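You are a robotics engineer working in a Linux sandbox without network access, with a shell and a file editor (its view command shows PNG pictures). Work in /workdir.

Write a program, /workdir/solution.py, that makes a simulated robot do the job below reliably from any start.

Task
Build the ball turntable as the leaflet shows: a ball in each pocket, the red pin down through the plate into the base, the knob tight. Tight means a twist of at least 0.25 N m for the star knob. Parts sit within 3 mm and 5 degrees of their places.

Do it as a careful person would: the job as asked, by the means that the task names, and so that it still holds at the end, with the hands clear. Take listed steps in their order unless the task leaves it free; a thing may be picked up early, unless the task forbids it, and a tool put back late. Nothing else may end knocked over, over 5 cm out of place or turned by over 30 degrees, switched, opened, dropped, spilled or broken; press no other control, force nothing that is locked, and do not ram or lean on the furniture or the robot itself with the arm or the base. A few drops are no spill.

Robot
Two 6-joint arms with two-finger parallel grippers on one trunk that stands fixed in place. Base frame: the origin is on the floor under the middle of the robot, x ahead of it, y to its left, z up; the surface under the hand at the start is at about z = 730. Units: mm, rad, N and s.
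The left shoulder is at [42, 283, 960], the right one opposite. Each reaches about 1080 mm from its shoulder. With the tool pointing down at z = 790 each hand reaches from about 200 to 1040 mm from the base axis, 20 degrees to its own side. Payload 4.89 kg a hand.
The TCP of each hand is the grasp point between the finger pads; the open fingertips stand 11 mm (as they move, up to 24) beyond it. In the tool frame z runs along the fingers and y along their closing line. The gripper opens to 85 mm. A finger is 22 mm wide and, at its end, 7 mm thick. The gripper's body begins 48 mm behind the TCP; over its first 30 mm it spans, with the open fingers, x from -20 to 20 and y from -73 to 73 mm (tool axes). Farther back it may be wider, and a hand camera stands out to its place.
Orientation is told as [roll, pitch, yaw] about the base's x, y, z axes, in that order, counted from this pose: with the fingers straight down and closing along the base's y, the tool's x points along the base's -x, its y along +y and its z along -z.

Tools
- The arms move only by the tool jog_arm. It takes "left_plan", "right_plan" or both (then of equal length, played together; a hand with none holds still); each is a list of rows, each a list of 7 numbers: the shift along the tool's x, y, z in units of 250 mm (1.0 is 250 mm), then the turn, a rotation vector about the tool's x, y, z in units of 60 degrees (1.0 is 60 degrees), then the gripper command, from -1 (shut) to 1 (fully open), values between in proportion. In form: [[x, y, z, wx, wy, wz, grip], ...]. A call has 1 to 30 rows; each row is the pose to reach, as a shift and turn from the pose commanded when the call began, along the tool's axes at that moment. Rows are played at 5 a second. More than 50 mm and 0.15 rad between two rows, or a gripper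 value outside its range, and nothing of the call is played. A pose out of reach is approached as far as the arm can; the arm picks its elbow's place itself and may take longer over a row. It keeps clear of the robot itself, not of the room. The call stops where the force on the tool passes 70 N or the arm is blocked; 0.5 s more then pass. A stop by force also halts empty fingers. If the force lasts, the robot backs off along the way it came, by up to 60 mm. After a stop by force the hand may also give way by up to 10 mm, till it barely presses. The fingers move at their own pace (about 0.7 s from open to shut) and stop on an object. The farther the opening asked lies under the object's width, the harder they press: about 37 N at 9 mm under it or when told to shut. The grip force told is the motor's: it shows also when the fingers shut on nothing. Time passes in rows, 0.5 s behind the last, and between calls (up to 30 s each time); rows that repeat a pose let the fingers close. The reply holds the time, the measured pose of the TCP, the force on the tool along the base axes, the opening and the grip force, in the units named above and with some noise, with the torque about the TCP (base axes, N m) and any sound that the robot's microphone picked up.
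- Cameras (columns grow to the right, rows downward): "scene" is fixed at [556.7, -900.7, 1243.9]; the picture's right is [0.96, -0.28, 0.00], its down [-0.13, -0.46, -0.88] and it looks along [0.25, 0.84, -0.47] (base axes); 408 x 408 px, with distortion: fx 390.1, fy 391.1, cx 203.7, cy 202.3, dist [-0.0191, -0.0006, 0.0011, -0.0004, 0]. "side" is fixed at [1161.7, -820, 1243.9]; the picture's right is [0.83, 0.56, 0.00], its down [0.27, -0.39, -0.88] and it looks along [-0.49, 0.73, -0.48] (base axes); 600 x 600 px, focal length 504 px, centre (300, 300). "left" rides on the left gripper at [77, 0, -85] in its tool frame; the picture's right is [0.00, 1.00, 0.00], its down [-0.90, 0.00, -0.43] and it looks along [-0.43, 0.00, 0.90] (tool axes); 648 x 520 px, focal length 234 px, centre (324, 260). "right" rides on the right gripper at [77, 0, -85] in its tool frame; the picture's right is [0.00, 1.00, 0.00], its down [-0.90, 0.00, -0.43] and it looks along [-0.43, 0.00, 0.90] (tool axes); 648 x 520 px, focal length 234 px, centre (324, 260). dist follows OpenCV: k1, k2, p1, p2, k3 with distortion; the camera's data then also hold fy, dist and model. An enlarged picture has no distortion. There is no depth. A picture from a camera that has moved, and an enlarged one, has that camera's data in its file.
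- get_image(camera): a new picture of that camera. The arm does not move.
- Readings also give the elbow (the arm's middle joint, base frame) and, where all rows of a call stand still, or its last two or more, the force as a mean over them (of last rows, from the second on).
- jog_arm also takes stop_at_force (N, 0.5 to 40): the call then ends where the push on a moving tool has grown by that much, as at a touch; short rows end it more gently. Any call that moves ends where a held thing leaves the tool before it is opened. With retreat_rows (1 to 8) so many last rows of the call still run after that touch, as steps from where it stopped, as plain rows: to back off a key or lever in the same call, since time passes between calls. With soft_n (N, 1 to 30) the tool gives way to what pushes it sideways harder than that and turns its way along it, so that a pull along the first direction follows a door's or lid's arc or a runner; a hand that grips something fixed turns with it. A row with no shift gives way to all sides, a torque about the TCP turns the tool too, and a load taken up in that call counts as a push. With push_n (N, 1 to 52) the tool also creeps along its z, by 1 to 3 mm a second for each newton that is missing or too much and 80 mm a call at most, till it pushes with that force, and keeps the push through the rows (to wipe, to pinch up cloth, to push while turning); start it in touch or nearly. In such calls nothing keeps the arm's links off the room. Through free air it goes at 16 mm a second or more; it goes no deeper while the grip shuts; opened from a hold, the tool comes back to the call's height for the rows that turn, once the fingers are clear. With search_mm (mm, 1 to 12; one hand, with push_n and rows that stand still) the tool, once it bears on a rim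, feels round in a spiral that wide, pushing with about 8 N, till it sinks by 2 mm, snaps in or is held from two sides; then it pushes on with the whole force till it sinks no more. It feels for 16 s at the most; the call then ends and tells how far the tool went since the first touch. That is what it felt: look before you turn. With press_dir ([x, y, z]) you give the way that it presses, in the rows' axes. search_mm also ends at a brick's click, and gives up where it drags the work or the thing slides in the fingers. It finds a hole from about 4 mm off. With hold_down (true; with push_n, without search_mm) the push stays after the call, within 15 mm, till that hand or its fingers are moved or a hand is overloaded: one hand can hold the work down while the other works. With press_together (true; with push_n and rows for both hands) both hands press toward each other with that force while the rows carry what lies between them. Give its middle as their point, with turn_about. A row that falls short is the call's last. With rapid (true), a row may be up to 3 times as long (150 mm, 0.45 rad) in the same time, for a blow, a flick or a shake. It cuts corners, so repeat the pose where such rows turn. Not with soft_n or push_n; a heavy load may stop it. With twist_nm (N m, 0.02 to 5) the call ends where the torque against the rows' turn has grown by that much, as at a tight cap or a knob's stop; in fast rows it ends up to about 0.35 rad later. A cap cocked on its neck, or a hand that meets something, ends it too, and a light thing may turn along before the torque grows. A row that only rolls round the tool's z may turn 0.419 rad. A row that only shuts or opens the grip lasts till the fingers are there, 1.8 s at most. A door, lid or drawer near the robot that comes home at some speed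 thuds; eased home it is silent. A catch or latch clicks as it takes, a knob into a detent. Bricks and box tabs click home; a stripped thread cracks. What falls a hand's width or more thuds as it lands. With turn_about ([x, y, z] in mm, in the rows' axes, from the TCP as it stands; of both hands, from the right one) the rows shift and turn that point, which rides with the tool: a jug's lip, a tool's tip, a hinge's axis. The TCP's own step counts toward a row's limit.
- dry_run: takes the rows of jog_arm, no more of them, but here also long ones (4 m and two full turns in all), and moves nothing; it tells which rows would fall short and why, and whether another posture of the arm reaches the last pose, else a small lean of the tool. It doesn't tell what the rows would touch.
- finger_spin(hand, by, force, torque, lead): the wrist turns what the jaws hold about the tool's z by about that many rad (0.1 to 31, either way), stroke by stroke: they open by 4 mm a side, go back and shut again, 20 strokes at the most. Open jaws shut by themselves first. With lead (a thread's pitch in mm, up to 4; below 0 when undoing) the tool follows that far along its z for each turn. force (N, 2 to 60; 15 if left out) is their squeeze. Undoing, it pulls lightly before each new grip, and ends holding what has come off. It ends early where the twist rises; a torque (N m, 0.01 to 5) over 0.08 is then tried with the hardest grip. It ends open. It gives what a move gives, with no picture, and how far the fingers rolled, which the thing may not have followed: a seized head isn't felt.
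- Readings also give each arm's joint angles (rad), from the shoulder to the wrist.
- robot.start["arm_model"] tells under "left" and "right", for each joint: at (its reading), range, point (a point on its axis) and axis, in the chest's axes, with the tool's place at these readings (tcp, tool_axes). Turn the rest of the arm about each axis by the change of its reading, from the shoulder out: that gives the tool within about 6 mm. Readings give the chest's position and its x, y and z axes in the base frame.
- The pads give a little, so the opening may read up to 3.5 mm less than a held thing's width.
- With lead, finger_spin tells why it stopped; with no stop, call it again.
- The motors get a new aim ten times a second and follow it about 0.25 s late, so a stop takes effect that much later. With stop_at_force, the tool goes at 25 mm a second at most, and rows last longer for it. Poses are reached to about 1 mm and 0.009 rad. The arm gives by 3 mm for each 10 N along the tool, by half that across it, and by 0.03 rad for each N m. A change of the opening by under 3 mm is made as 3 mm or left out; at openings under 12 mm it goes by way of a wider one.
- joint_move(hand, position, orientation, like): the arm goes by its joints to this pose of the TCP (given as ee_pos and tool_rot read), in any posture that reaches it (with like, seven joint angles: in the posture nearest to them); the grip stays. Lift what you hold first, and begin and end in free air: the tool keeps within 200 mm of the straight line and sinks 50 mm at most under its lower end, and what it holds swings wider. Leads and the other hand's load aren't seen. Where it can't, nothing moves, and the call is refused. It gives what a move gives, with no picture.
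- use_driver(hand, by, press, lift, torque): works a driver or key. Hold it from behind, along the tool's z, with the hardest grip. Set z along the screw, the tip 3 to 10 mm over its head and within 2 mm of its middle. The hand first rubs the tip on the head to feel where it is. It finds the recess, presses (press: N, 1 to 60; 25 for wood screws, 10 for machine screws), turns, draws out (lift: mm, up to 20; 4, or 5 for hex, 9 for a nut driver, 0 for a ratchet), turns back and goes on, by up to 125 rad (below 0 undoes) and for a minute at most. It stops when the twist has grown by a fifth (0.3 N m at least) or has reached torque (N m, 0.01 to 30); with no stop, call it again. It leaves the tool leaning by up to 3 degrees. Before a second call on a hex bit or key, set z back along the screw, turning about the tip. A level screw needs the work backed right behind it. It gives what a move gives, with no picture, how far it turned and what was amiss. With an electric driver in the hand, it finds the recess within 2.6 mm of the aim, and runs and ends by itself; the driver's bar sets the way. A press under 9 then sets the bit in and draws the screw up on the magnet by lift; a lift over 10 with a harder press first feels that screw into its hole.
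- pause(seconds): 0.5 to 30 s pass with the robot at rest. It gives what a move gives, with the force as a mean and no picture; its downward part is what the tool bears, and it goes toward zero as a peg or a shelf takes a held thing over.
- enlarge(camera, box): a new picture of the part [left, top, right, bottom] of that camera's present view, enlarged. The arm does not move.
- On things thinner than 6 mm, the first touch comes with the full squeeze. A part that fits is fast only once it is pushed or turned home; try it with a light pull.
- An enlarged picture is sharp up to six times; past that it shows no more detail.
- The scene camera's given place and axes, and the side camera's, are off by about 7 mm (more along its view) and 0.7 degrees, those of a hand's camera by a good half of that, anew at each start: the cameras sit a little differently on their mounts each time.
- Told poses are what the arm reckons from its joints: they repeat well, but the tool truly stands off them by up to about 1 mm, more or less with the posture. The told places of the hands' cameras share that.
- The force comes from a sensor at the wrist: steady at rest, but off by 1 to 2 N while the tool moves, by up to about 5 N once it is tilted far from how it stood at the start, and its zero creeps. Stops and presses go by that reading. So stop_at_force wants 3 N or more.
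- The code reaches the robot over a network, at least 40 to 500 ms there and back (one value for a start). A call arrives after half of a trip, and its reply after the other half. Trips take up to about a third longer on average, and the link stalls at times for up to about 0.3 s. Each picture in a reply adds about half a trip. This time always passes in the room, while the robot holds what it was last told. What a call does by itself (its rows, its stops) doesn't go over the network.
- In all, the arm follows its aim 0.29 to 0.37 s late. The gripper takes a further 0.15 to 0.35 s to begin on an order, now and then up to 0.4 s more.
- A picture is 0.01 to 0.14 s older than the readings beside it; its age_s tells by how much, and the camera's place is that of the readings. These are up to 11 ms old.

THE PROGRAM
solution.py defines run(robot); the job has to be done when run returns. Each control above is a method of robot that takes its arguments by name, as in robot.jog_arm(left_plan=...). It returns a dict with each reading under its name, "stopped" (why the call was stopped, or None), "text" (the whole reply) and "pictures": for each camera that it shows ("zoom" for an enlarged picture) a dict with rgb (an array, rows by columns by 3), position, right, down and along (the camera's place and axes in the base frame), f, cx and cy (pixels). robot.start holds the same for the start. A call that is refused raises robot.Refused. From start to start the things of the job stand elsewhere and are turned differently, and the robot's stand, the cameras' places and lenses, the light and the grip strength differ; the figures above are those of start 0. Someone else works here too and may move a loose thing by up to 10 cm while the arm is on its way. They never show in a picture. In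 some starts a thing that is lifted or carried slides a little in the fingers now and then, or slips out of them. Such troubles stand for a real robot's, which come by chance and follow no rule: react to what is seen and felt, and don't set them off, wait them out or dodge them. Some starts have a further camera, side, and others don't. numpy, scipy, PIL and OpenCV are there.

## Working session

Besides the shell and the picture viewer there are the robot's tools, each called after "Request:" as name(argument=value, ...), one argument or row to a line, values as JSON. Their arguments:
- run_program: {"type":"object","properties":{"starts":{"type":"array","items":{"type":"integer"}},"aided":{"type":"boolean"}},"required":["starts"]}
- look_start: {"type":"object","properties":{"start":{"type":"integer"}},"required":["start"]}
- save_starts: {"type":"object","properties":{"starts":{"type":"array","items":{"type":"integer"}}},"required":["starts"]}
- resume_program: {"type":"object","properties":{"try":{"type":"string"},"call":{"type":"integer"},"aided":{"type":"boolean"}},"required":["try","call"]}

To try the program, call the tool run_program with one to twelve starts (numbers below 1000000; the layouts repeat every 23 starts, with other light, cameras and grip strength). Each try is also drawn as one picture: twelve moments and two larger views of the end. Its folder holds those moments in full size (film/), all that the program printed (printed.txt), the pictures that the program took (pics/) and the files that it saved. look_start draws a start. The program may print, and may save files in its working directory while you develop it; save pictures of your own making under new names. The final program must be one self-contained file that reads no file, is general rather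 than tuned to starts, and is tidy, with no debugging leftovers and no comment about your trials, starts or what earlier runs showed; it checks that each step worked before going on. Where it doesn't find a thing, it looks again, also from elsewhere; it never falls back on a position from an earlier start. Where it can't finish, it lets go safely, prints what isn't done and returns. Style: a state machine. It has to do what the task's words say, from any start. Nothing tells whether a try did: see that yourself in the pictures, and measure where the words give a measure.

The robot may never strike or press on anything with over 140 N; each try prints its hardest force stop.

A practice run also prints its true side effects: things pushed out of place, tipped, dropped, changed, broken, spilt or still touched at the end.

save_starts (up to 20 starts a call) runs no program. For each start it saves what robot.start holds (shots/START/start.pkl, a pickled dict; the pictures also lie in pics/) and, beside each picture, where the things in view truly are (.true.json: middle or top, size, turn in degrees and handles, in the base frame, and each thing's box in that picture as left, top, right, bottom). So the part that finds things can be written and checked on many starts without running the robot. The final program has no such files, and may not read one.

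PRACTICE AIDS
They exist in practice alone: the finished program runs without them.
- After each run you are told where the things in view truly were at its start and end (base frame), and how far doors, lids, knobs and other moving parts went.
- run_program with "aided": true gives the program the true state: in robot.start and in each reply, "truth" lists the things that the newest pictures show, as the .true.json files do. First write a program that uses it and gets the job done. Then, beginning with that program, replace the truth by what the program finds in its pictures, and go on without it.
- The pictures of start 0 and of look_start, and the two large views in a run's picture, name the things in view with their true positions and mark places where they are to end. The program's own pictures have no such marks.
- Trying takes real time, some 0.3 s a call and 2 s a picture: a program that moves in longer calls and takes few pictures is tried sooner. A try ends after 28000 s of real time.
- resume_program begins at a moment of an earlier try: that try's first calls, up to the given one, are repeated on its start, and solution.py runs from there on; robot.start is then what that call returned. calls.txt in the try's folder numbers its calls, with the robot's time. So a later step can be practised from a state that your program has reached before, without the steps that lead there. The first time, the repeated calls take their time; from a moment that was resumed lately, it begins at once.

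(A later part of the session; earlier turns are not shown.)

Request:
run_program(
  starts=[1000,1001,1002,1003,1004,1005,1006,1007,1008,1009,1010,1011],
)

```text
start 1000: the program ran to its end; ended at 789 s after 405 calls; force stops 0; side effects: none; picture: runs/040_start1000/film.png
truly, at the start (base frame, mm): ball cage middle [771.0, 269.0, 739.0], turned 16.0 degrees; steel ball middle [683.0, 94.0, 740.0], turned -179.0 degrees; steel ball middle [660.0, 159.0, 740.0], turned -160.0 degrees; steel ball middle [734.0, 49.0, 740.0], turned -179.0 degrees; steel ball middle [835.0, -300.0, 740.0], turned 141.0 degrees; steel ball middle [635.0, 11.0, 740.0], turned 74.0 degrees; steel ball middle [787.0, -210.0, 740.0], turned -159.0 degrees; steel ball middle [898.0, -124.0, 740.0], turned -91.0 degrees; steel ball middle [992.0, -116.0, 740.0], turned -86.0 degrees; turntable plate middle [937.0, 266.0, 742.0], turned -86.0 degrees; thrust washer middle [928.0, -81.0, 748.0], turned 0.0 degrees; index pin middle [754.0, -51.0, 759.0], turned 75.0 degrees; star knob middle [704.0, -245.0, 743.0], turned 60.0 degrees; ball holder middle [770.0, -117.0, 735.0], turned -90.0 degrees
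truly, at the end (base frame, mm): ball cage middle [851.0, 57.0, 759.0], turned 5.0 degrees; steel ball middle [877.0, 89.0, 759.0], turned 107.0 degrees; steel ball middle [891.0, 61.0, 759.0], turned -161.0 degrees; steel ball middle [882.0, 31.0, 759.0], turned 133.0 degrees; steel ball middle [810.0, 54.0, 759.0], turned -138.0 degrees; steel ball middle [847.0, 98.0, 759.0], turned 62.0 degrees; steel ball middle [825.0, 26.0, 759.0], turned -148.0 degrees; steel ball middle [819.0, 84.0, 759.0], turned -82.0 degrees; steel ball middle [855.0, 16.0, 759.0], turned -49.0 degrees; turntable plate middle [851.0, 58.0, 781.0], turned -91.0 degrees; thrust washer middle [850.0, 58.0, 795.0], turned -32.0 degrees; index pin middle [786.0, 58.0, 769.0], turned 80.0 degrees; star knob middle [850.0, 57.0, 810.0], turned 38.0 degrees
take: the plate is not where it was
The turntable is built.

start 1001: the program ran to its end; ended at 719 s after 354 calls; force stops 0; side effects: none; picture: runs/040_start1001/film.png
truly, at the start (base frame, mm): ball cage middle [708.0, 228.0, 739.0], turned -83.0 degrees; steel ball middle [683.0, -39.0, 740.0], turned 87.0 degrees; steel ball middle [692.0, -85.0, 740.0], turned -128.0 degrees; steel ball middle [738.0, -51.0, 740.0], turned 79.0 degrees; steel ball middle [733.0, 117.0, 740.0], turned -20.0 degrees; steel ball middle [803.0, -270.0, 740.0], turned -5.0 degrees; steel ball middle [894.0, -304.0, 740.0], turned 3.0 degrees; steel ball middle [642.0, -226.0, 740.0], turned 88.0 degrees; steel ball middle [742.0, -95.0, 740.0], turned -156.0 degrees; turntable plate middle [895.0, 198.0, 742.0], turned -65.0 degrees; thrust washer middle [924.0, -142.0, 748.0], turned 14.0 degrees; index pin middle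 [980.0, -15.0, 759.0], turned -146.0 degrees; star knob middle [650.0, 15.0, 743.0], turned -9.0 degrees; ball holder middle [770.0, -167.0, 735.0], turned -90.0 degrees
truly, at the end (base frame, mm): ball cage middle [850.0, 7.0, 759.0], turned -102.0 degrees; steel ball middle [884.0, 28.0, 759.0], turned 11.0 degrees; steel ball middle [857.0, 46.0, 759.0], turned -136.0 degrees; steel ball middle [872.0, -28.0, 759.0], turned 117.0 degrees; steel ball middle [890.0, -2.0, 759.0], turned -23.0 degrees; steel ball middle [815.0, -16.0, 759.0], turned 7.0 degrees; steel ball middle [810.0, 15.0, 759.0], turned 64.0 degrees; steel ball middle [827.0, 40.0, 759.0], turned 73.0 degrees; steel ball middle [841.0, -33.0, 759.0], turned 161.0 degrees; turntable plate middle [850.0, 7.0, 781.0], turned -91.0 degrees; thrust washer middle [850.0, 7.0, 795.0], turned 84.0 degrees; index pin middle [785.0, 8.0, 769.0], turned -172.0 degrees; star knob middle [850.0, 7.0, 810.0], turned -80.0 degrees
fit_pin: the right arm was stopped: stopped in row 6 (right hand): the held thing left the tool; the commanded pose is now the measured one
The turntable is built.

start 1002: the program ran to its end; ended at 636 s after 321 calls; force stops 0; side effects: none; picture: runs/040_start1002/film.png
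truly, at the start (base frame, mm): ball cage middle [682.0, 104.0, 739.0], turned 75.0 degrees; steel ball middle [632.0, -311.0, 740.0], turned 39.0 degrees; steel ball middle [771.0, -362.0, 740.0], turned 150.0 degrees; steel ball middle [857.0, -372.0, 740.0], turned -115.0 degrees; steel ball middle [937.0, -385.0, 740.0], turned -61.0 degrees; steel ball middle [703.0, -180.0, 740.0], turned 129.0 degrees; steel ball middle [637.0, -206.0, 740.0], turned 41.0 degrees; steel ball middle [1076.0, -364.0, 740.0], turned 79.0 degrees; steel ball middle [821.0, -415.0, 740.0], turned 28.0 degrees; turntable plate middle [858.0, 98.0, 742.0], turned -174.0 degrees; thrust washer middle [922.0, -235.0, 748.0], turned -2.0 degrees; index pin middle [708.0, -54.0, 759.0], turned 7.0 degrees; star knob middle [657.0, -119.0, 743.0], turned 118.0 degrees; ball holder middle [770.0, -268.0, 735.0], turned -90.0 degrees
truly, at the end (base frame, mm): ball cage middle [850.0, -93.0, 759.0], turned 108.0 degrees; steel ball middle [837.0, -54.0, 759.0], turned 25.0 degrees; steel ball middle [886.0, -111.0, 759.0], turned 42.0 degrees; steel ball middle [863.0, -131.0, 759.0], turned -109.0 degrees; steel ball middle [811.0, -106.0, 759.0], turned 21.0 degrees; steel ball middle [868.0, -56.0, 759.0], turned -63.0 degrees; steel ball middle [889.0, -79.0, 759.0], turned 30.0 degrees; steel ball middle [813.0, -74.0, 759.0], turned 48.0 degrees; steel ball middle [832.0, -130.0, 759.0], turned 87.0 degrees; turntable plate middle [850.0, -93.0, 781.0], turned -91.0 degrees; thrust washer middle [850.0, -93.0, 795.0], turned -44.0 degrees; index pin middle [785.0, -92.0, 769.0], turned 8.0 degrees; star knob middle [850.0, -92.0, 810.0], turned 67.0 degrees; ball holder middle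 [770.0, -268.0, 735.0], turned -90.0 degrees
The turntable is built.

start 1003: the program ran to its end; ended at 788 s after 367 calls; force stops 0; side effects: none; picture: runs/040_start1003/film.png
truly, at the start (base frame, mm): ball cage middle [676.0, 94.0, 739.0], turned -91.0 degrees; steel ball middle [982.0, -114.0, 740.0], turned -105.0 degrees; steel ball middle [706.0, -39.0, 740.0], turned 83.0 degrees; steel ball middle [887.0, -240.0, 740.0], turned -173.0 degrees; steel ball middle [962.0, 92.0, 740.0], turned 39.0 degrees; steel ball middle [636.0, -74.0, 740.0], turned 57.0 degrees; steel ball middle [644.0, -28.0, 740.0], turned -109.0 degrees; steel ball middle [988.0, 167.0, 740.0], turned 33.0 degrees; steel ball middle [628.0, -141.0, 740.0], turned -133.0 degrees; turntable plate middle [796.0, 265.0, 742.0], turned 81.0 degrees; thrust washer middle [912.0, -67.0, 748.0], turned 6.0 degrees; index pin middle [719.0, 6.0, 759.0], turned 93.0 degrees; star knob middle [785.0, -261.0, 743.0], turned -37.0 degrees; ball holder middle [770.0, -117.0, 735.0], turned -90.0 degrees; turntable base middle [850.0, 58.0, 768.0], turned -90.0 degrees
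truly, at the end (base frame, mm): ball cage middle [850.0, 57.0, 759.0], turned -163.0 degrees; steel ball middle [814.0, 76.0, 759.0], turned -174.0 degrees; steel ball middle [810.0, 45.0, 759.0], turned 8.0 degrees; steel ball middle [839.0, 96.0, 759.0], turned -178.0 degrees; steel ball middle [830.0, 21.0, 759.0], turned -104.0 degrees; steel ball middle [890.0, 68.0, 759.0], turned -39.0 degrees; steel ball middle [886.0, 37.0, 759.0], turned 104.0 degrees; steel ball middle [861.0, 17.0, 759.0], turned -63.0 degrees; steel ball middle [869.0, 92.0, 759.0], turned 176.0 degrees; turntable plate middle [850.0, 57.0, 781.0], turned -90.0 degrees; thrust washer middle [850.0, 57.0, 795.0], turned -16.0 degrees; index pin middle [785.0, 57.0, 769.0], turned 99.0 degrees; star knob middle [850.0, 57.0, 810.0], turned -74.0 degrees
The turntable is built.

start 1004: the program ran to its end; ended at 1177 s after 497 calls; force stops 0; side effects: none; picture: runs/040_start1004/film.png
truly, at the start (base frame, mm): ball cage middle [690.0, 171.0, 739.0], turned -2.0 degrees; steel ball middle [761.0, -49.0, 740.0], turned -8.0 degrees; steel ball middle [938.0, -225.0, 740.0], turned 111.0 degrees; steel ball middle [731.0, -266.0, 740.0], turned 59.0 degrees; steel ball middle [748.0, -9.0, 740.0], turned -32.0 degrees; steel ball middle [906.0, -312.0, 740.0], turned 79.0 degrees; steel ball middle [686.0, -166.0, 740.0], turned 119.0 degrees; steel ball middle [763.0, -310.0, 740.0], turned 164.0 degrees; steel ball middle [817.0, 113.0, 740.0], turned 28.0 degrees; turntable plate middle [941.0, 231.0, 742.0], turned 73.0 degrees; thrust washer middle [1002.0, -185.0, 748.0], turned 24.0 degrees; index pin middle [969.0, -112.0, 759.0], turned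 158.0 degrees; star knob middle [843.0, -293.0, 743.0], turned 84.0 degrees; turntable base middle [900.0, 8.0, 768.0], turned -90.0 degrees; ball holder middle [820.0, -167.0, 735.0], turned -90.0 degrees
truly, at the end (base frame, mm): ball cage middle [900.0, 8.0, 759.0], turned -83.0 degrees; steel ball middle [875.0, -25.0, 759.0], turned -147.0 degrees; steel ball middle [859.0, 2.0, 759.0], turned 47.0 degrees; steel ball middle [925.0, 40.0, 759.0], turned -21.0 degrees; steel ball middle [933.0, -17.0, 759.0], turned -55.0 degrees; steel ball middle [894.0, 48.0, 759.0], turned 88.0 degrees; steel ball middle [941.0, 13.0, 759.0], turned 4.0 degrees; steel ball middle [868.0, 32.0, 759.0], turned 111.0 degrees; steel ball middle [905.0, -34.0, 759.0], turned -85.0 degrees; turntable plate middle [900.0, 7.0, 781.0], turned -91.0 degrees; thrust washer middle [900.0, 7.0, 795.0], turned 80.0 degrees; index pin middle [836.0, 8.0, 769.0], turned 170.0 degrees; star knob middle [900.0, 8.0, 810.0], turned -78.0 degrees
The turntable is built.

start 1005: the program ran to its end; ended at 997 s after 438 calls; force stops 0; side effects: none; picture: runs/040_start1005/film.png
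truly, at the start (base frame, mm): ball cage middle [685.0, 308.0, 739.0], turned -23.0 degrees; steel ball middle [672.0, 15.0, 740.0], turned 44.0 degrees; steel ball middle [729.0, 25.0, 740.0], turned -103.0 degrees; steel ball middle [733.0, -25.0, 740.0], turned 89.0 degrees; steel ball middle [650.0, -60.0, 740.0], turned 37.0 degrees; steel ball middle [736.0, 185.0, 740.0], turned 179.0 degrees; steel ball middle [717.0, -303.0, 740.0], turned -119.0 degrees; steel ball middle [719.0, 146.0, 740.0], turned -166.0 degrees; steel ball middle [720.0, -249.0, 740.0], turned -15.0 degrees; turntable plate middle [916.0, 271.0, 742.0], turned -27.0 degrees; thrust washer middle [985.0, -25.0, 748.0], turned 6.0 degrees; index pin middle [977.0, 90.0, 759.0], turned 107.0 degrees; star knob middle [863.0, -243.0, 743.0], turned -129.0 degrees; ball holder middle [770.0, -117.0, 735.0], turned -90.0 degrees
truly, at the end (base frame, mm): ball cage middle [851.0, 58.0, 759.0], turned -62.0 degrees; steel ball middle [838.0, 19.0, 759.0], turned 76.0 degrees; steel ball middle [887.0, 76.0, 759.0], turned -134.0 degrees; steel ball middle [863.0, 97.0, 759.0], turned 89.0 degrees; steel ball middle [814.0, 39.0, 759.0], turned 30.0 degrees; steel ball middle [889.0, 46.0, 759.0], turned 171.0 degrees; steel ball middle [812.0, 70.0, 759.0], turned -11.0 degrees; steel ball middle [870.0, 21.0, 759.0], turned 124.0 degrees; steel ball middle [832.0, 94.0, 759.0], turned -56.0 degrees; turntable plate middle [850.0, 58.0, 781.0], turned -89.0 degrees; thrust washer middle [851.0, 58.0, 795.0], turned -47.0 degrees; index pin middle [786.0, 57.0, 769.0], turned 101.0 degrees; star knob middle [850.0, 58.0, 810.0], turned -174.0 degrees
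take: the fingers don't hold the washer
take: the knob is not where it was
The turntable is built.

start 1006: the program ran to its end; ended at 636 s after 319 calls; force stops 0; side effects: none; picture: runs/040_start1006/film.png
truly, at the start (base frame, mm): ball cage middle [701.0, 92.0, 739.0], turned -142.0 degrees; steel ball middle [672.0, -181.0, 740.0], turned 164.0 degrees; steel ball middle [965.0, -123.0, 740.0], turned -105.0 degrees; steel ball middle [642.0, -129.0, 740.0], turned -34.0 degrees; steel ball middle [737.0, -431.0, 740.0], turned -89.0 degrees; steel ball middle [759.0, -369.0, 740.0], turned -139.0 degrees; steel ball middle [968.0, -412.0, 740.0], turned 78.0 degrees; steel ball middle [1034.0, -292.0, 740.0], turned 153.0 degrees; steel ball middle [624.0, -345.0, 740.0], turned 58.0 degrees; turntable plate middle [916.0, 102.0, 742.0], turned 1.0 degrees; thrust washer middle [925.0, -247.0, 748.0], turned 0.0 degrees; index pin middle [822.0, -199.0, 759.0], turned -90.0 degrees; star knob middle [701.0, -118.0, 743.0], turned -107.0 degrees; ball holder middle [770.0, -268.0, 735.0], turned -90.0 degrees; pin block middle [925.0, -278.0, 745.0], turned -90.0 degrees; turntable base middle [850.0, -92.0, 768.0], turned -90.0 degrees
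truly, at the end (base frame, mm): ball cage middle [849.0, -93.0, 759.0], turned 167.0 degrees; steel ball middle [840.0, -132.0, 759.0], turned -27.0 degrees; steel ball middle [871.0, -128.0, 759.0], turned 22.0 degrees; steel ball middle [889.0, -102.0, 759.0], turned 12.0 degrees; steel ball middle [828.0, -58.0, 759.0], turned -60.0 degrees; steel ball middle [859.0, -54.0, 759.0], turned -18.0 degrees; steel ball middle [810.0, -83.0, 759.0], turned -63.0 degrees; steel ball middle [884.0, -72.0, 759.0], turned 18.0 degrees; steel ball middle [814.0, -114.0, 759.0], turned 6.0 degrees; turntable plate middle [850.0, -93.0, 781.0], turned -90.0 degrees; thrust washer middle [850.0, -92.0, 795.0], turned -33.0 degrees; index pin middle [786.0, -92.0, 769.0], turned -117.0 degrees; star knob middle [850.0, -93.0, 810.0], turned -178.0 degrees; ball holder middle [770.0, -268.0, 735.0], turned -90.0 degrees
The turntable is built.

start 1007: the program ran to its end; ended at 705 s after 315 calls; force stops 0; side effects: none; picture: runs/040_start1007/film.png
truly, at the start (base frame, mm): ball cage middle [675.0, 233.0, 739.0], turned -100.0 degrees; steel ball middle [1009.0, -323.0, 740.0], turned -135.0 degrees; steel ball middle [979.0, 38.0, 740.0], turned 154.0 degrees; steel ball middle [739.0, 115.0, 740.0], turned 110.0 degrees; steel ball middle [728.0, -78.0, 740.0], turned 71.0 degrees; steel ball middle [672.0, -277.0, 740.0], turned 178.0 degrees; steel ball middle [640.0, 0.0, 740.0], turned -107.0 degrees; steel ball middle [674.0, 69.0, 740.0], turned -145.0 degrees; steel ball middle [954.0, -289.0, 740.0], turned 22.0 degrees; turntable plate middle [905.0, 209.0, 742.0], turned 71.0 degrees; thrust washer middle [962.0, -128.0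, 748.0], turned 34.0 degrees; index pin middle [1040.0, 57.0, 759.0], turned -103.0 degrees; star knob middle [620.0, -57.0, 743.0], turned 102.0 degrees; ball holder middle [770.0, -167.0, 735.0], turned -90.0 degrees
truly, at the end (base frame, mm): ball cage middle [850.0, 7.0, 759.0], turned 172.0 degrees; steel ball middle [826.0, 40.0, 759.0], turned 118.0 degrees; steel ball middle [891.0, 2.0, 759.0], turned 21.0 degrees; steel ball middle [875.0, -25.0, 759.0], turned 24.0 degrees; steel ball middle [883.0, 32.0, 759.0], turned -3.0 degrees; steel ball middle [810.0, 13.0, 759.0], turned 128.0 degrees; steel ball middle [818.0, -17.0, 759.0], turned -143.0 degrees; steel ball middle [845.0, -34.0, 759.0], turned 68.0 degrees; steel ball middle [856.0, 48.0, 759.0], turned -48.0 degrees; turntable plate middle [850.0, 7.0, 781.0], turned -89.0 degrees; thrust washer middle [850.0, 7.0, 795.0], turned 97.0 degrees; index pin middle [785.0, 6.0, 770.0], turned -135.0 degrees; star knob middle [850.0, 7.0, 810.0], turned 60.0 degrees
The turntable is built.

start 1008: the program ran to its end; ended at 647 s after 310 calls; force stops 0; side effects: none; picture: runs/040_start1008/film.png
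truly, at the start (base frame, mm): ball cage middle [661.0, 67.0, 739.0], turned -132.0 degrees; steel ball middle [679.0, -51.0, 740.0], turned -150.0 degrees; steel ball middle [928.0, -417.0, 740.0], turned -4.0 degrees; steel ball middle [706.0, -358.0, 740.0], turned -45.0 degrees; steel ball middle [816.0, -358.0, 740.0], turned -140.0 degrees; steel ball middle [995.0, -103.0, 740.0], turned -94.0 degrees; steel ball middle [737.0, -182.0, 740.0], turned 86.0 degrees; steel ball middle [994.0, -54.0, 740.0], turned 101.0 degrees; steel ball middle [690.0, -187.0, 740.0], turned -171.0 degrees; turntable plate middle [874.0, 120.0, 742.0], turned 28.0 degrees; thrust washer middle [926.0, -213.0, 748.0], turned 17.0 degrees; index pin middle [822.0, -427.0, 759.0], turned -115.0 degrees; star knob middle [658.0, -110.0, 743.0], turned -87.0 degrees; ball holder middle [770.0, -268.0, 735.0], turned -90.0 degrees; turntable base middle [850.0, -92.0, 768.0], turned -90.0 degrees
truly, at the end (base frame, mm): ball cage middle [850.0, -92.0, 759.0], turned 165.0 degrees; steel ball middle [871.0, -127.0, 759.0], turned 104.0 degrees; steel ball middle [830.0, -57.0, 759.0], turned -152.0 degrees; steel ball middle [810.0, -82.0, 759.0], turned 49.0 degrees; steel ball middle [861.0, -52.0, 759.0], turned -49.0 degrees; steel ball middle [840.0, -132.0, 759.0], turned -124.0 degrees; steel ball middle [886.0, -71.0, 759.0], turned 65.0 degrees; steel ball middle [890.0, -103.0, 759.0], turned -88.0 degrees; steel ball middle [815.0, -113.0, 759.0], turned -44.0 degrees; turntable plate middle [850.0, -92.0, 781.0], turned -89.0 degrees; thrust washer middle [850.0, -93.0, 795.0], turned 75.0 degrees; index pin middle [785.0, -93.0, 769.0], turned -88.0 degrees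; star knob middle [850.0, -92.0, 810.0], turned -151.0 degrees; ball holder middle [770.0, -268.0, 735.0], turned -90.0 degrees
The turntable is built.

start 1009: the program ran to its end; ended at 744 s after 391 calls; force stops 0; side effects: none; picture: runs/040_start1009/film.png
truly, at the start (base frame, mm): ball cage middle [527.0, 156.0, 739.0], turned 53.0 degrees; steel ball middle [888.0, 76.0, 740.0], turned -141.0 degrees; steel ball middle [991.0, -125.0, 740.0], turned 152.0 degrees; steel ball middle [683.0, 7.0, 740.0], turned 27.0 degrees; steel ball middle [1020.0, -54.0, 740.0], turned 120.0 degrees; steel ball middle [722.0, -36.0, 740.0], turned -93.0 degrees; steel ball middle [868.0, -146.0, 740.0], turned -132.0 degrees; steel ball middle [617.0, 26.0, 740.0], turned 68.0 degrees; steel ball middle [967.0, -12.0, 740.0], turned 175.0 degrees; turntable plate middle [666.0, 312.0, 742.0], turned -19.0 degrees; thrust washer middle [979.0, 88.0, 748.0], turned 55.0 degrees; index pin middle [634.0, 70.0, 759.0], turned -165.0 degrees; star knob middle [748.0, -137.0, 743.0], turned 41.0 degrees; turntable base middle [773.0, 147.0, 768.0], turned -45.0 degrees
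truly, at the end (base frame, mm): ball cage middle [772.0, 146.0, 759.0], turned 53.0 degrees; steel ball middle [812.0, 152.0, 759.0], turned 140.0 degrees; steel ball middle [740.0, 170.0, 759.0], turned 142.0 degrees; steel ball middle [796.0, 179.0, 759.0], turned -27.0 degrees; steel ball middle [748.0, 112.0, 759.0], turned 121.0 degrees; steel ball middle [767.0, 187.0, 759.0], turned -93.0 degrees; steel ball middle [732.0, 140.0, 759.0], turned -52.0 degrees; steel ball middle [806.0, 122.0, 759.0], turned 88.0 degrees; steel ball middle [779.0, 105.0, 759.0], turned -149.0 degrees; turntable plate middle [773.0, 146.0, 781.0], turned -44.0 degrees; thrust washer middle [772.0, 146.0, 795.0], turned 63.0 degrees; index pin middle [727.0, 100.0, 769.0], turned -162.0 degrees; star knob middle [773.0, 147.0, 810.0], turned 33.0 degrees
take: the knob is not where it was
The turntable is built.

start 1010: the program ran to its end; ended at 656 s after 312 calls; force stops 0; side effects: none; picture: runs/040_start1010/film.png
truly, at the start (base frame, mm): ball cage middle [728.0, 175.0, 739.0], turned 101.0 degrees; steel ball middle [682.0, -38.0, 740.0], turned -158.0 degrees; steel ball middle [970.0, -356.0, 740.0], turned -127.0 degrees; steel ball middle [784.0, 64.0, 740.0], turned 120.0 degrees; steel ball middle [985.0, -53.0, 740.0], turned 20.0 degrees; steel ball middle [712.0, -305.0, 740.0], turned 79.0 degrees; steel ball middle [800.0, -332.0, 740.0], turned 96.0 degrees; steel ball middle [730.0, -52.0, 740.0], turned -24.0 degrees; steel ball middle [741.0, -381.0, 740.0], turned -135.0 degrees; turntable plate middle [932.0, 134.0, 742.0], turned 92.0 degrees; thrust washer middle [919.0, -205.0, 748.0], turned -7.0 degrees;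 index pin middle [976.0, -278.0, 759.0], turned -43.0 degrees; star knob middle [711.0, 50.0, 743.0], turned -63.0 degrees; ball holder middle [770.0, -218.0, 735.0], turned -90.0 degrees; pin block middle [916.0, -235.0, 745.0], turned -97.0 degrees; turntable base middle [850.0, -42.0, 768.0], turned -90.0 degrees
truly, at the end (base frame, mm): ball cage middle [850.0, -43.0, 759.0], turned 1.0 degrees; steel ball middle [880.0, -72.0, 759.0], turned 160.0 degrees; steel ball middle [821.0, -14.0, 759.0], turned 164.0 degrees; steel ball middle [851.0, -84.0, 759.0], turned 34.0 degrees; steel ball middle [892.0, -42.0, 759.0], turned -133.0 degrees; steel ball middle [810.0, -43.0, 759.0], turned 31.0 degrees; steel ball middle [879.0, -14.0, 759.0], turned 14.0 degrees; steel ball middle [822.0, -72.0, 759.0], turned -41.0 degrees; steel ball middle [849.0, -2.0, 759.0], turned -141.0 degrees; turntable plate middle [850.0, -43.0, 781.0], turned -91.0 degrees; thrust washer middle [850.0, -43.0, 795.0], turned -32.0 degrees; index pin middle [786.0, -42.0, 769.0], turned -28.0 degrees; star knob middle [850.0, -43.0, 810.0], turned -118.0 degrees; ball holder middle [770.0, -218.0, 735.0], turned -90.0 degrees
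The turntable is built.

start 1011: the program ran to its end; ended at 714 s after 352 calls; force stops 0; side effects: none; picture: runs/040_start1011/film.png
truly, at the start (base frame, mm): ball cage middle [698.0, 212.0, 739.0], turned 149.0 degrees; steel ball middle [672.0, 100.0, 740.0], turned 168.0 degrees; steel ball middle [770.0, -328.0, 740.0], turned 176.0 degrees; steel ball middle [906.0, -309.0, 740.0], turned 87.0 degrees; steel ball middle [775.0, -280.0, 740.0], turned -137.0 degrees; steel ball middle [615.0, -157.0, 740.0], turned 131.0 degrees; steel ball middle [736.0, -27.0, 740.0], turned -38.0 degrees; steel ball middle [658.0, -37.0, 740.0], turned -4.0 degrees; steel ball middle [982.0, -63.0, 740.0], turned 167.0 degrees; turntable plate middle [895.0, 198.0, 742.0], turned -65.0 degrees; thrust washer middle [925.0, -143.0, 748.0], turned -7.0 degrees; index pin middle [728.0, 75.0, 759.0], turned 59.0 degrees; star knob middle [691.0, -308.0, 743.0], turned -80.0 degrees; ball holder middle [770.0, -167.0, 735.0], turned -90.0 degrees; turntable base middle [850.0, 8.0, 768.0], turned -90.0 degrees
truly, at the end (base frame, mm): ball cage middle [850.0, 7.0, 759.0], turned 128.0 degrees; steel ball middle [891.0, 2.0, 759.0], turned 161.0 degrees; steel ball middle [810.0, 12.0, 759.0], turned -115.0 degrees; steel ball middle [818.0, -19.0, 759.0], turned 97.0 degrees; steel ball middle [825.0, 39.0, 759.0], turned -140.0 degrees; steel ball middle [845.0, -34.0, 759.0], turned 158.0 degrees; steel ball middle [882.0, 33.0, 759.0], turned -105.0 degrees; steel ball middle [876.0, -26.0, 759.0], turned 64.0 degrees; steel ball middle [855.0, 48.0, 759.0], turned 104.0 degrees; turntable plate middle [850.0, 7.0, 781.0],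 turned -90.0 degrees; thrust washer middle [850.0, 7.0, 795.0], turned 6.0 degrees; index pin middle [785.0, 7.0, 769.0], turned 54.0 degrees; star knob middle [850.0, 7.0, 810.0], turned 143.0 degrees
The turntable is built.
```

```bash
cd /workdir; md5sum solution.py; ls runs/040_start1001 runs/040_start1001/film; for d in runs/040_*; do echo "$d: $(tr '\n' '|' < $d/printed.txt | cut -c1-200)"; done
```

```text
9206ea1ca2cc5313687dc999ac4fb8c1  solution.py
runs/040_start1001:
calls.txt
film
film.png
pics
printed.txt
solution.py

runs/040_start1001/film:
00_0s.png
01_26s.png
02_57s.png
03_89s.png
04_115s.png
05_147s.png
06_199s.png
07_252s.png
08_313s.png
09_394s.png
10_514s.png
11_719s.png
runs/040_start1000: take: the plate is not where it was|The turntable is built.|
runs/040_start1001: fit_pin: the right arm was stopped: stopped in row 6 (right hand): the held thing left the tool; the commanded pose is now the measured one|The turntable is built.|
runs/040_start1002: The turntable is built.|
runs/040_start1003: The turntable is built.|
runs/040_start1004: The turntable is built.|
runs/040_start1005: take: the fingers don't hold the washer|take: the knob is not where it was|The turntable is built.|
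runs/040_start1006: The turntable is built.|
runs/040_start1007: The turntable is built.|
runs/040_start1008: The turntable is built.|
runs/040_start1009: take: the knob is not where it was|The turntable is built.|
runs/040_start1010: The turntable is built.|
runs/040_start1011: The turntable is built.|
```

View /workdir/runs/040_start1004/film.png

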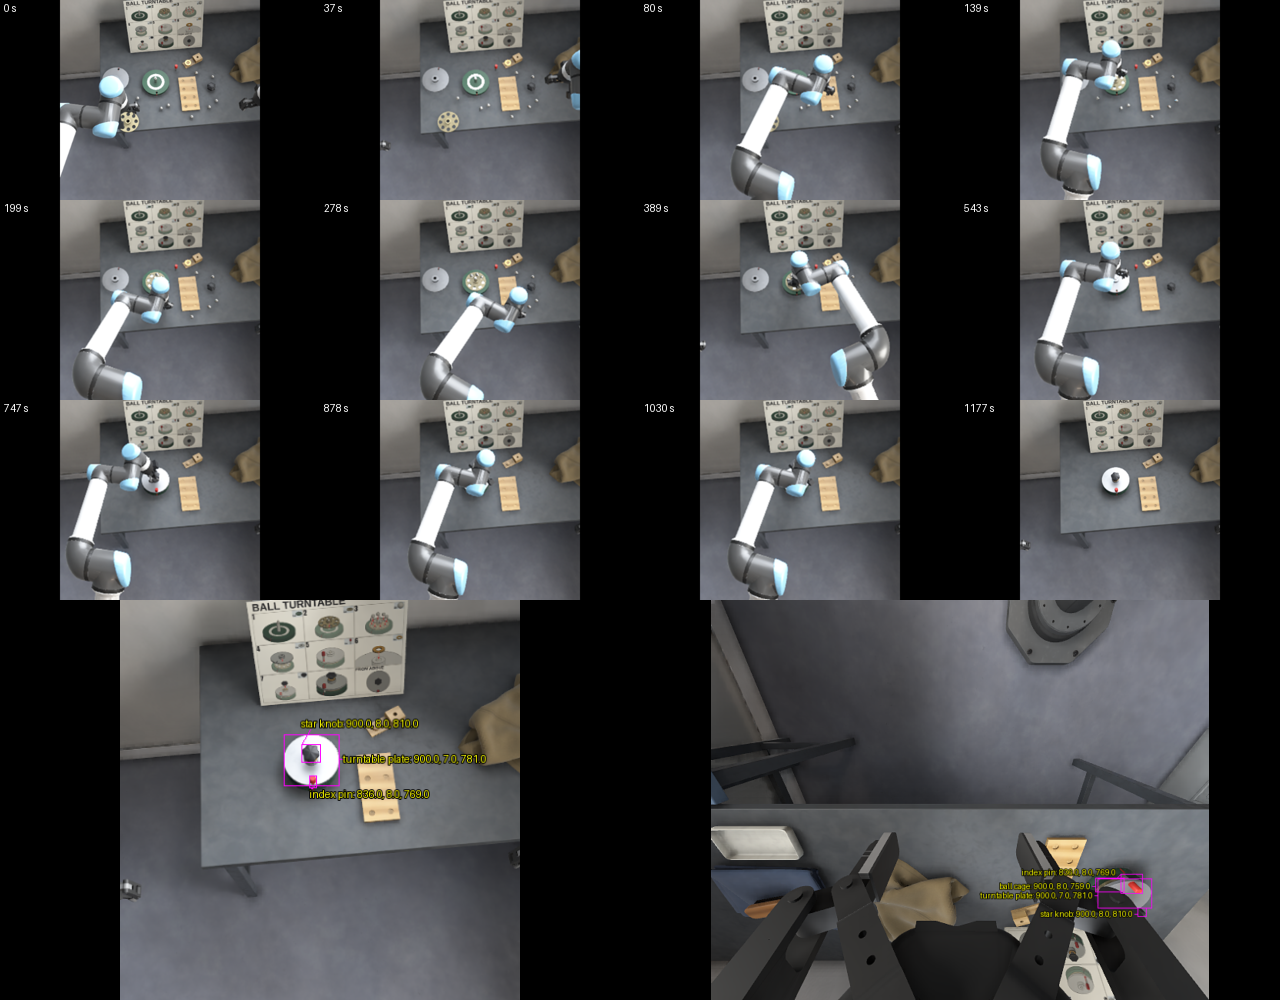

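View /workdir/runs/040_start1001/film.png

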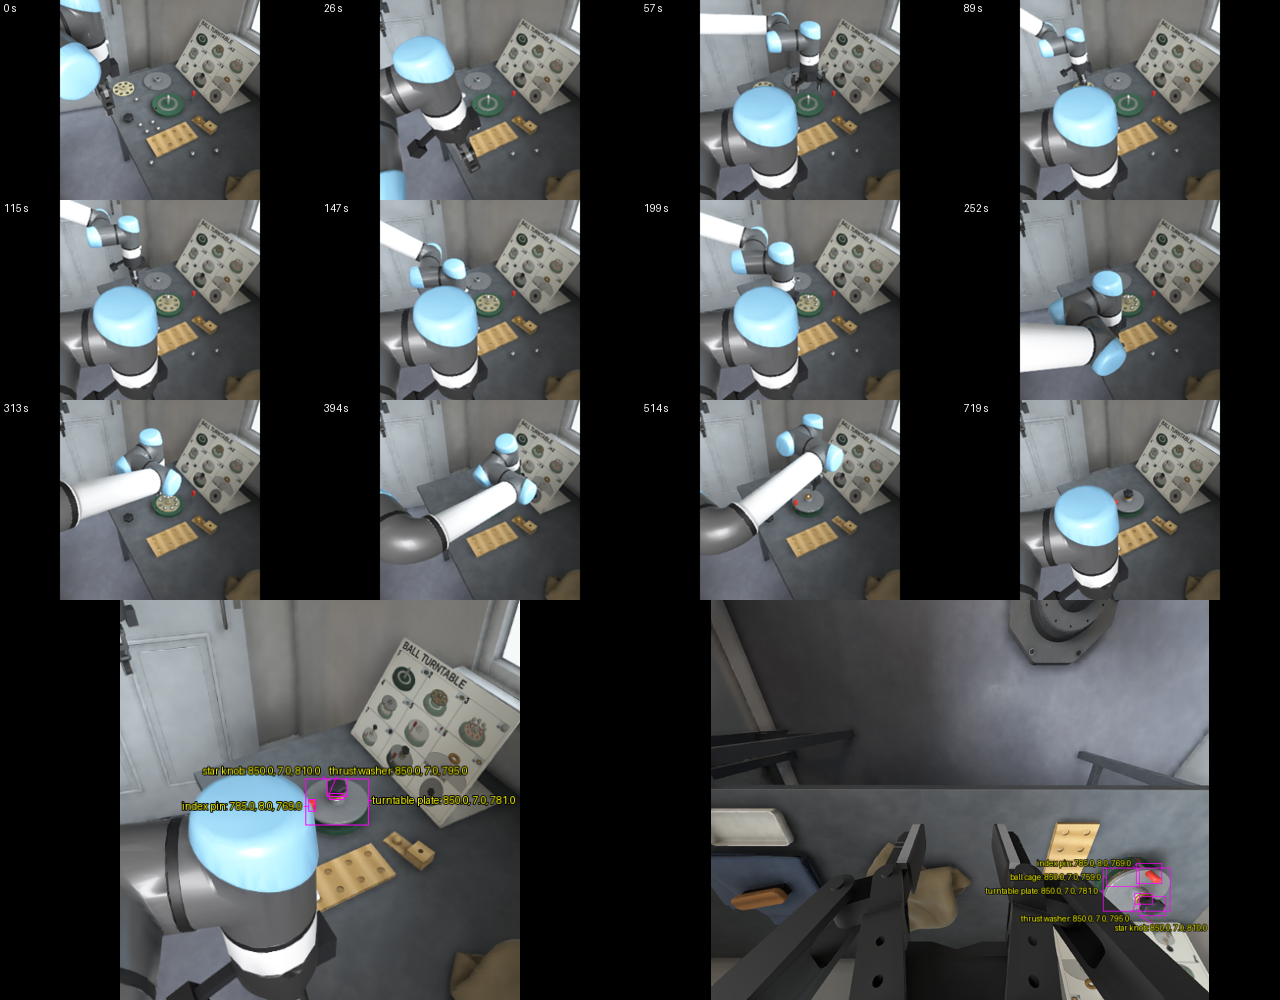

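```bash
cd /workdir && ls runs/040_start1005/pics | wc -l && ls runs/040_start1005/pics | grep png | sed -n '60,125p' | tr '\n' ' '; echo; cat dev/mont.py
```

```text
292
210_zoom.png 212_zoom.png 215_zoom.png 220_zoom.png 227_zoom.png 230_zoom.png 232_zoom.png 234_zoom.png 237_zoom.png 242_zoom.png 244_zoom.png 252_zoom.png 254_zoom.png 256_zoom.png 258_zoom.png 268_zoom.png 270_zoom.png 272_zoom.png 274_zoom.png 280_zoom.png 281_zoom.png 291_zoom.png 293_zoom.png 296_zoom.png 298_zoom.png 306_zoom.png 308_zoom.png 312_zoom.png 314_zoom.png 317_zoom.png 319_zoom.png 321_zoom.png 323_zoom.png 327_zoom.png 329_zoom.png 331_zoom.png 333_zoom.png 336_zoom.png 338_zoom.png 340_zoom.png 342_zoom.png 344_zoom.png 347_zoom.png 349_zoom.png 354_zoom.png 355_zoom.png 362_zoom.png 364_zoom.png 367_zoom.png 369_zoom.png 373_zoom.png 384_zoom.png 386_zoom.png 388_zoom.png 390_zoom.png 392_zoom.png 394_zoom.png 398_zoom.png 400_zoom.png 402_zoom.png 404_zoom.png 406_zoom.png 409_zoom.png 412_zoom.png 414_zoom.png 419_zoom.png 
import sys
from PIL import Image
out, cols, *fs = sys.argv[1:]
cols=int(cols)
ims=[Image.open(f).convert('RGB') for f in fs]
w=max(i.width for i in ims); h=max(i.height for i in ims)
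rows=(len(ims)+cols-1)//cols
m=Image.new('RGB',(w*cols,h*rows))
for k,i in enumerate(ims): m.paste(i,((k%cols)*w,(k//cols)*h))
if m.width>1950: m=m.resize((1950,int(m.height*1950/m.width)),Image.LANCZOS)
m.save(out)
```

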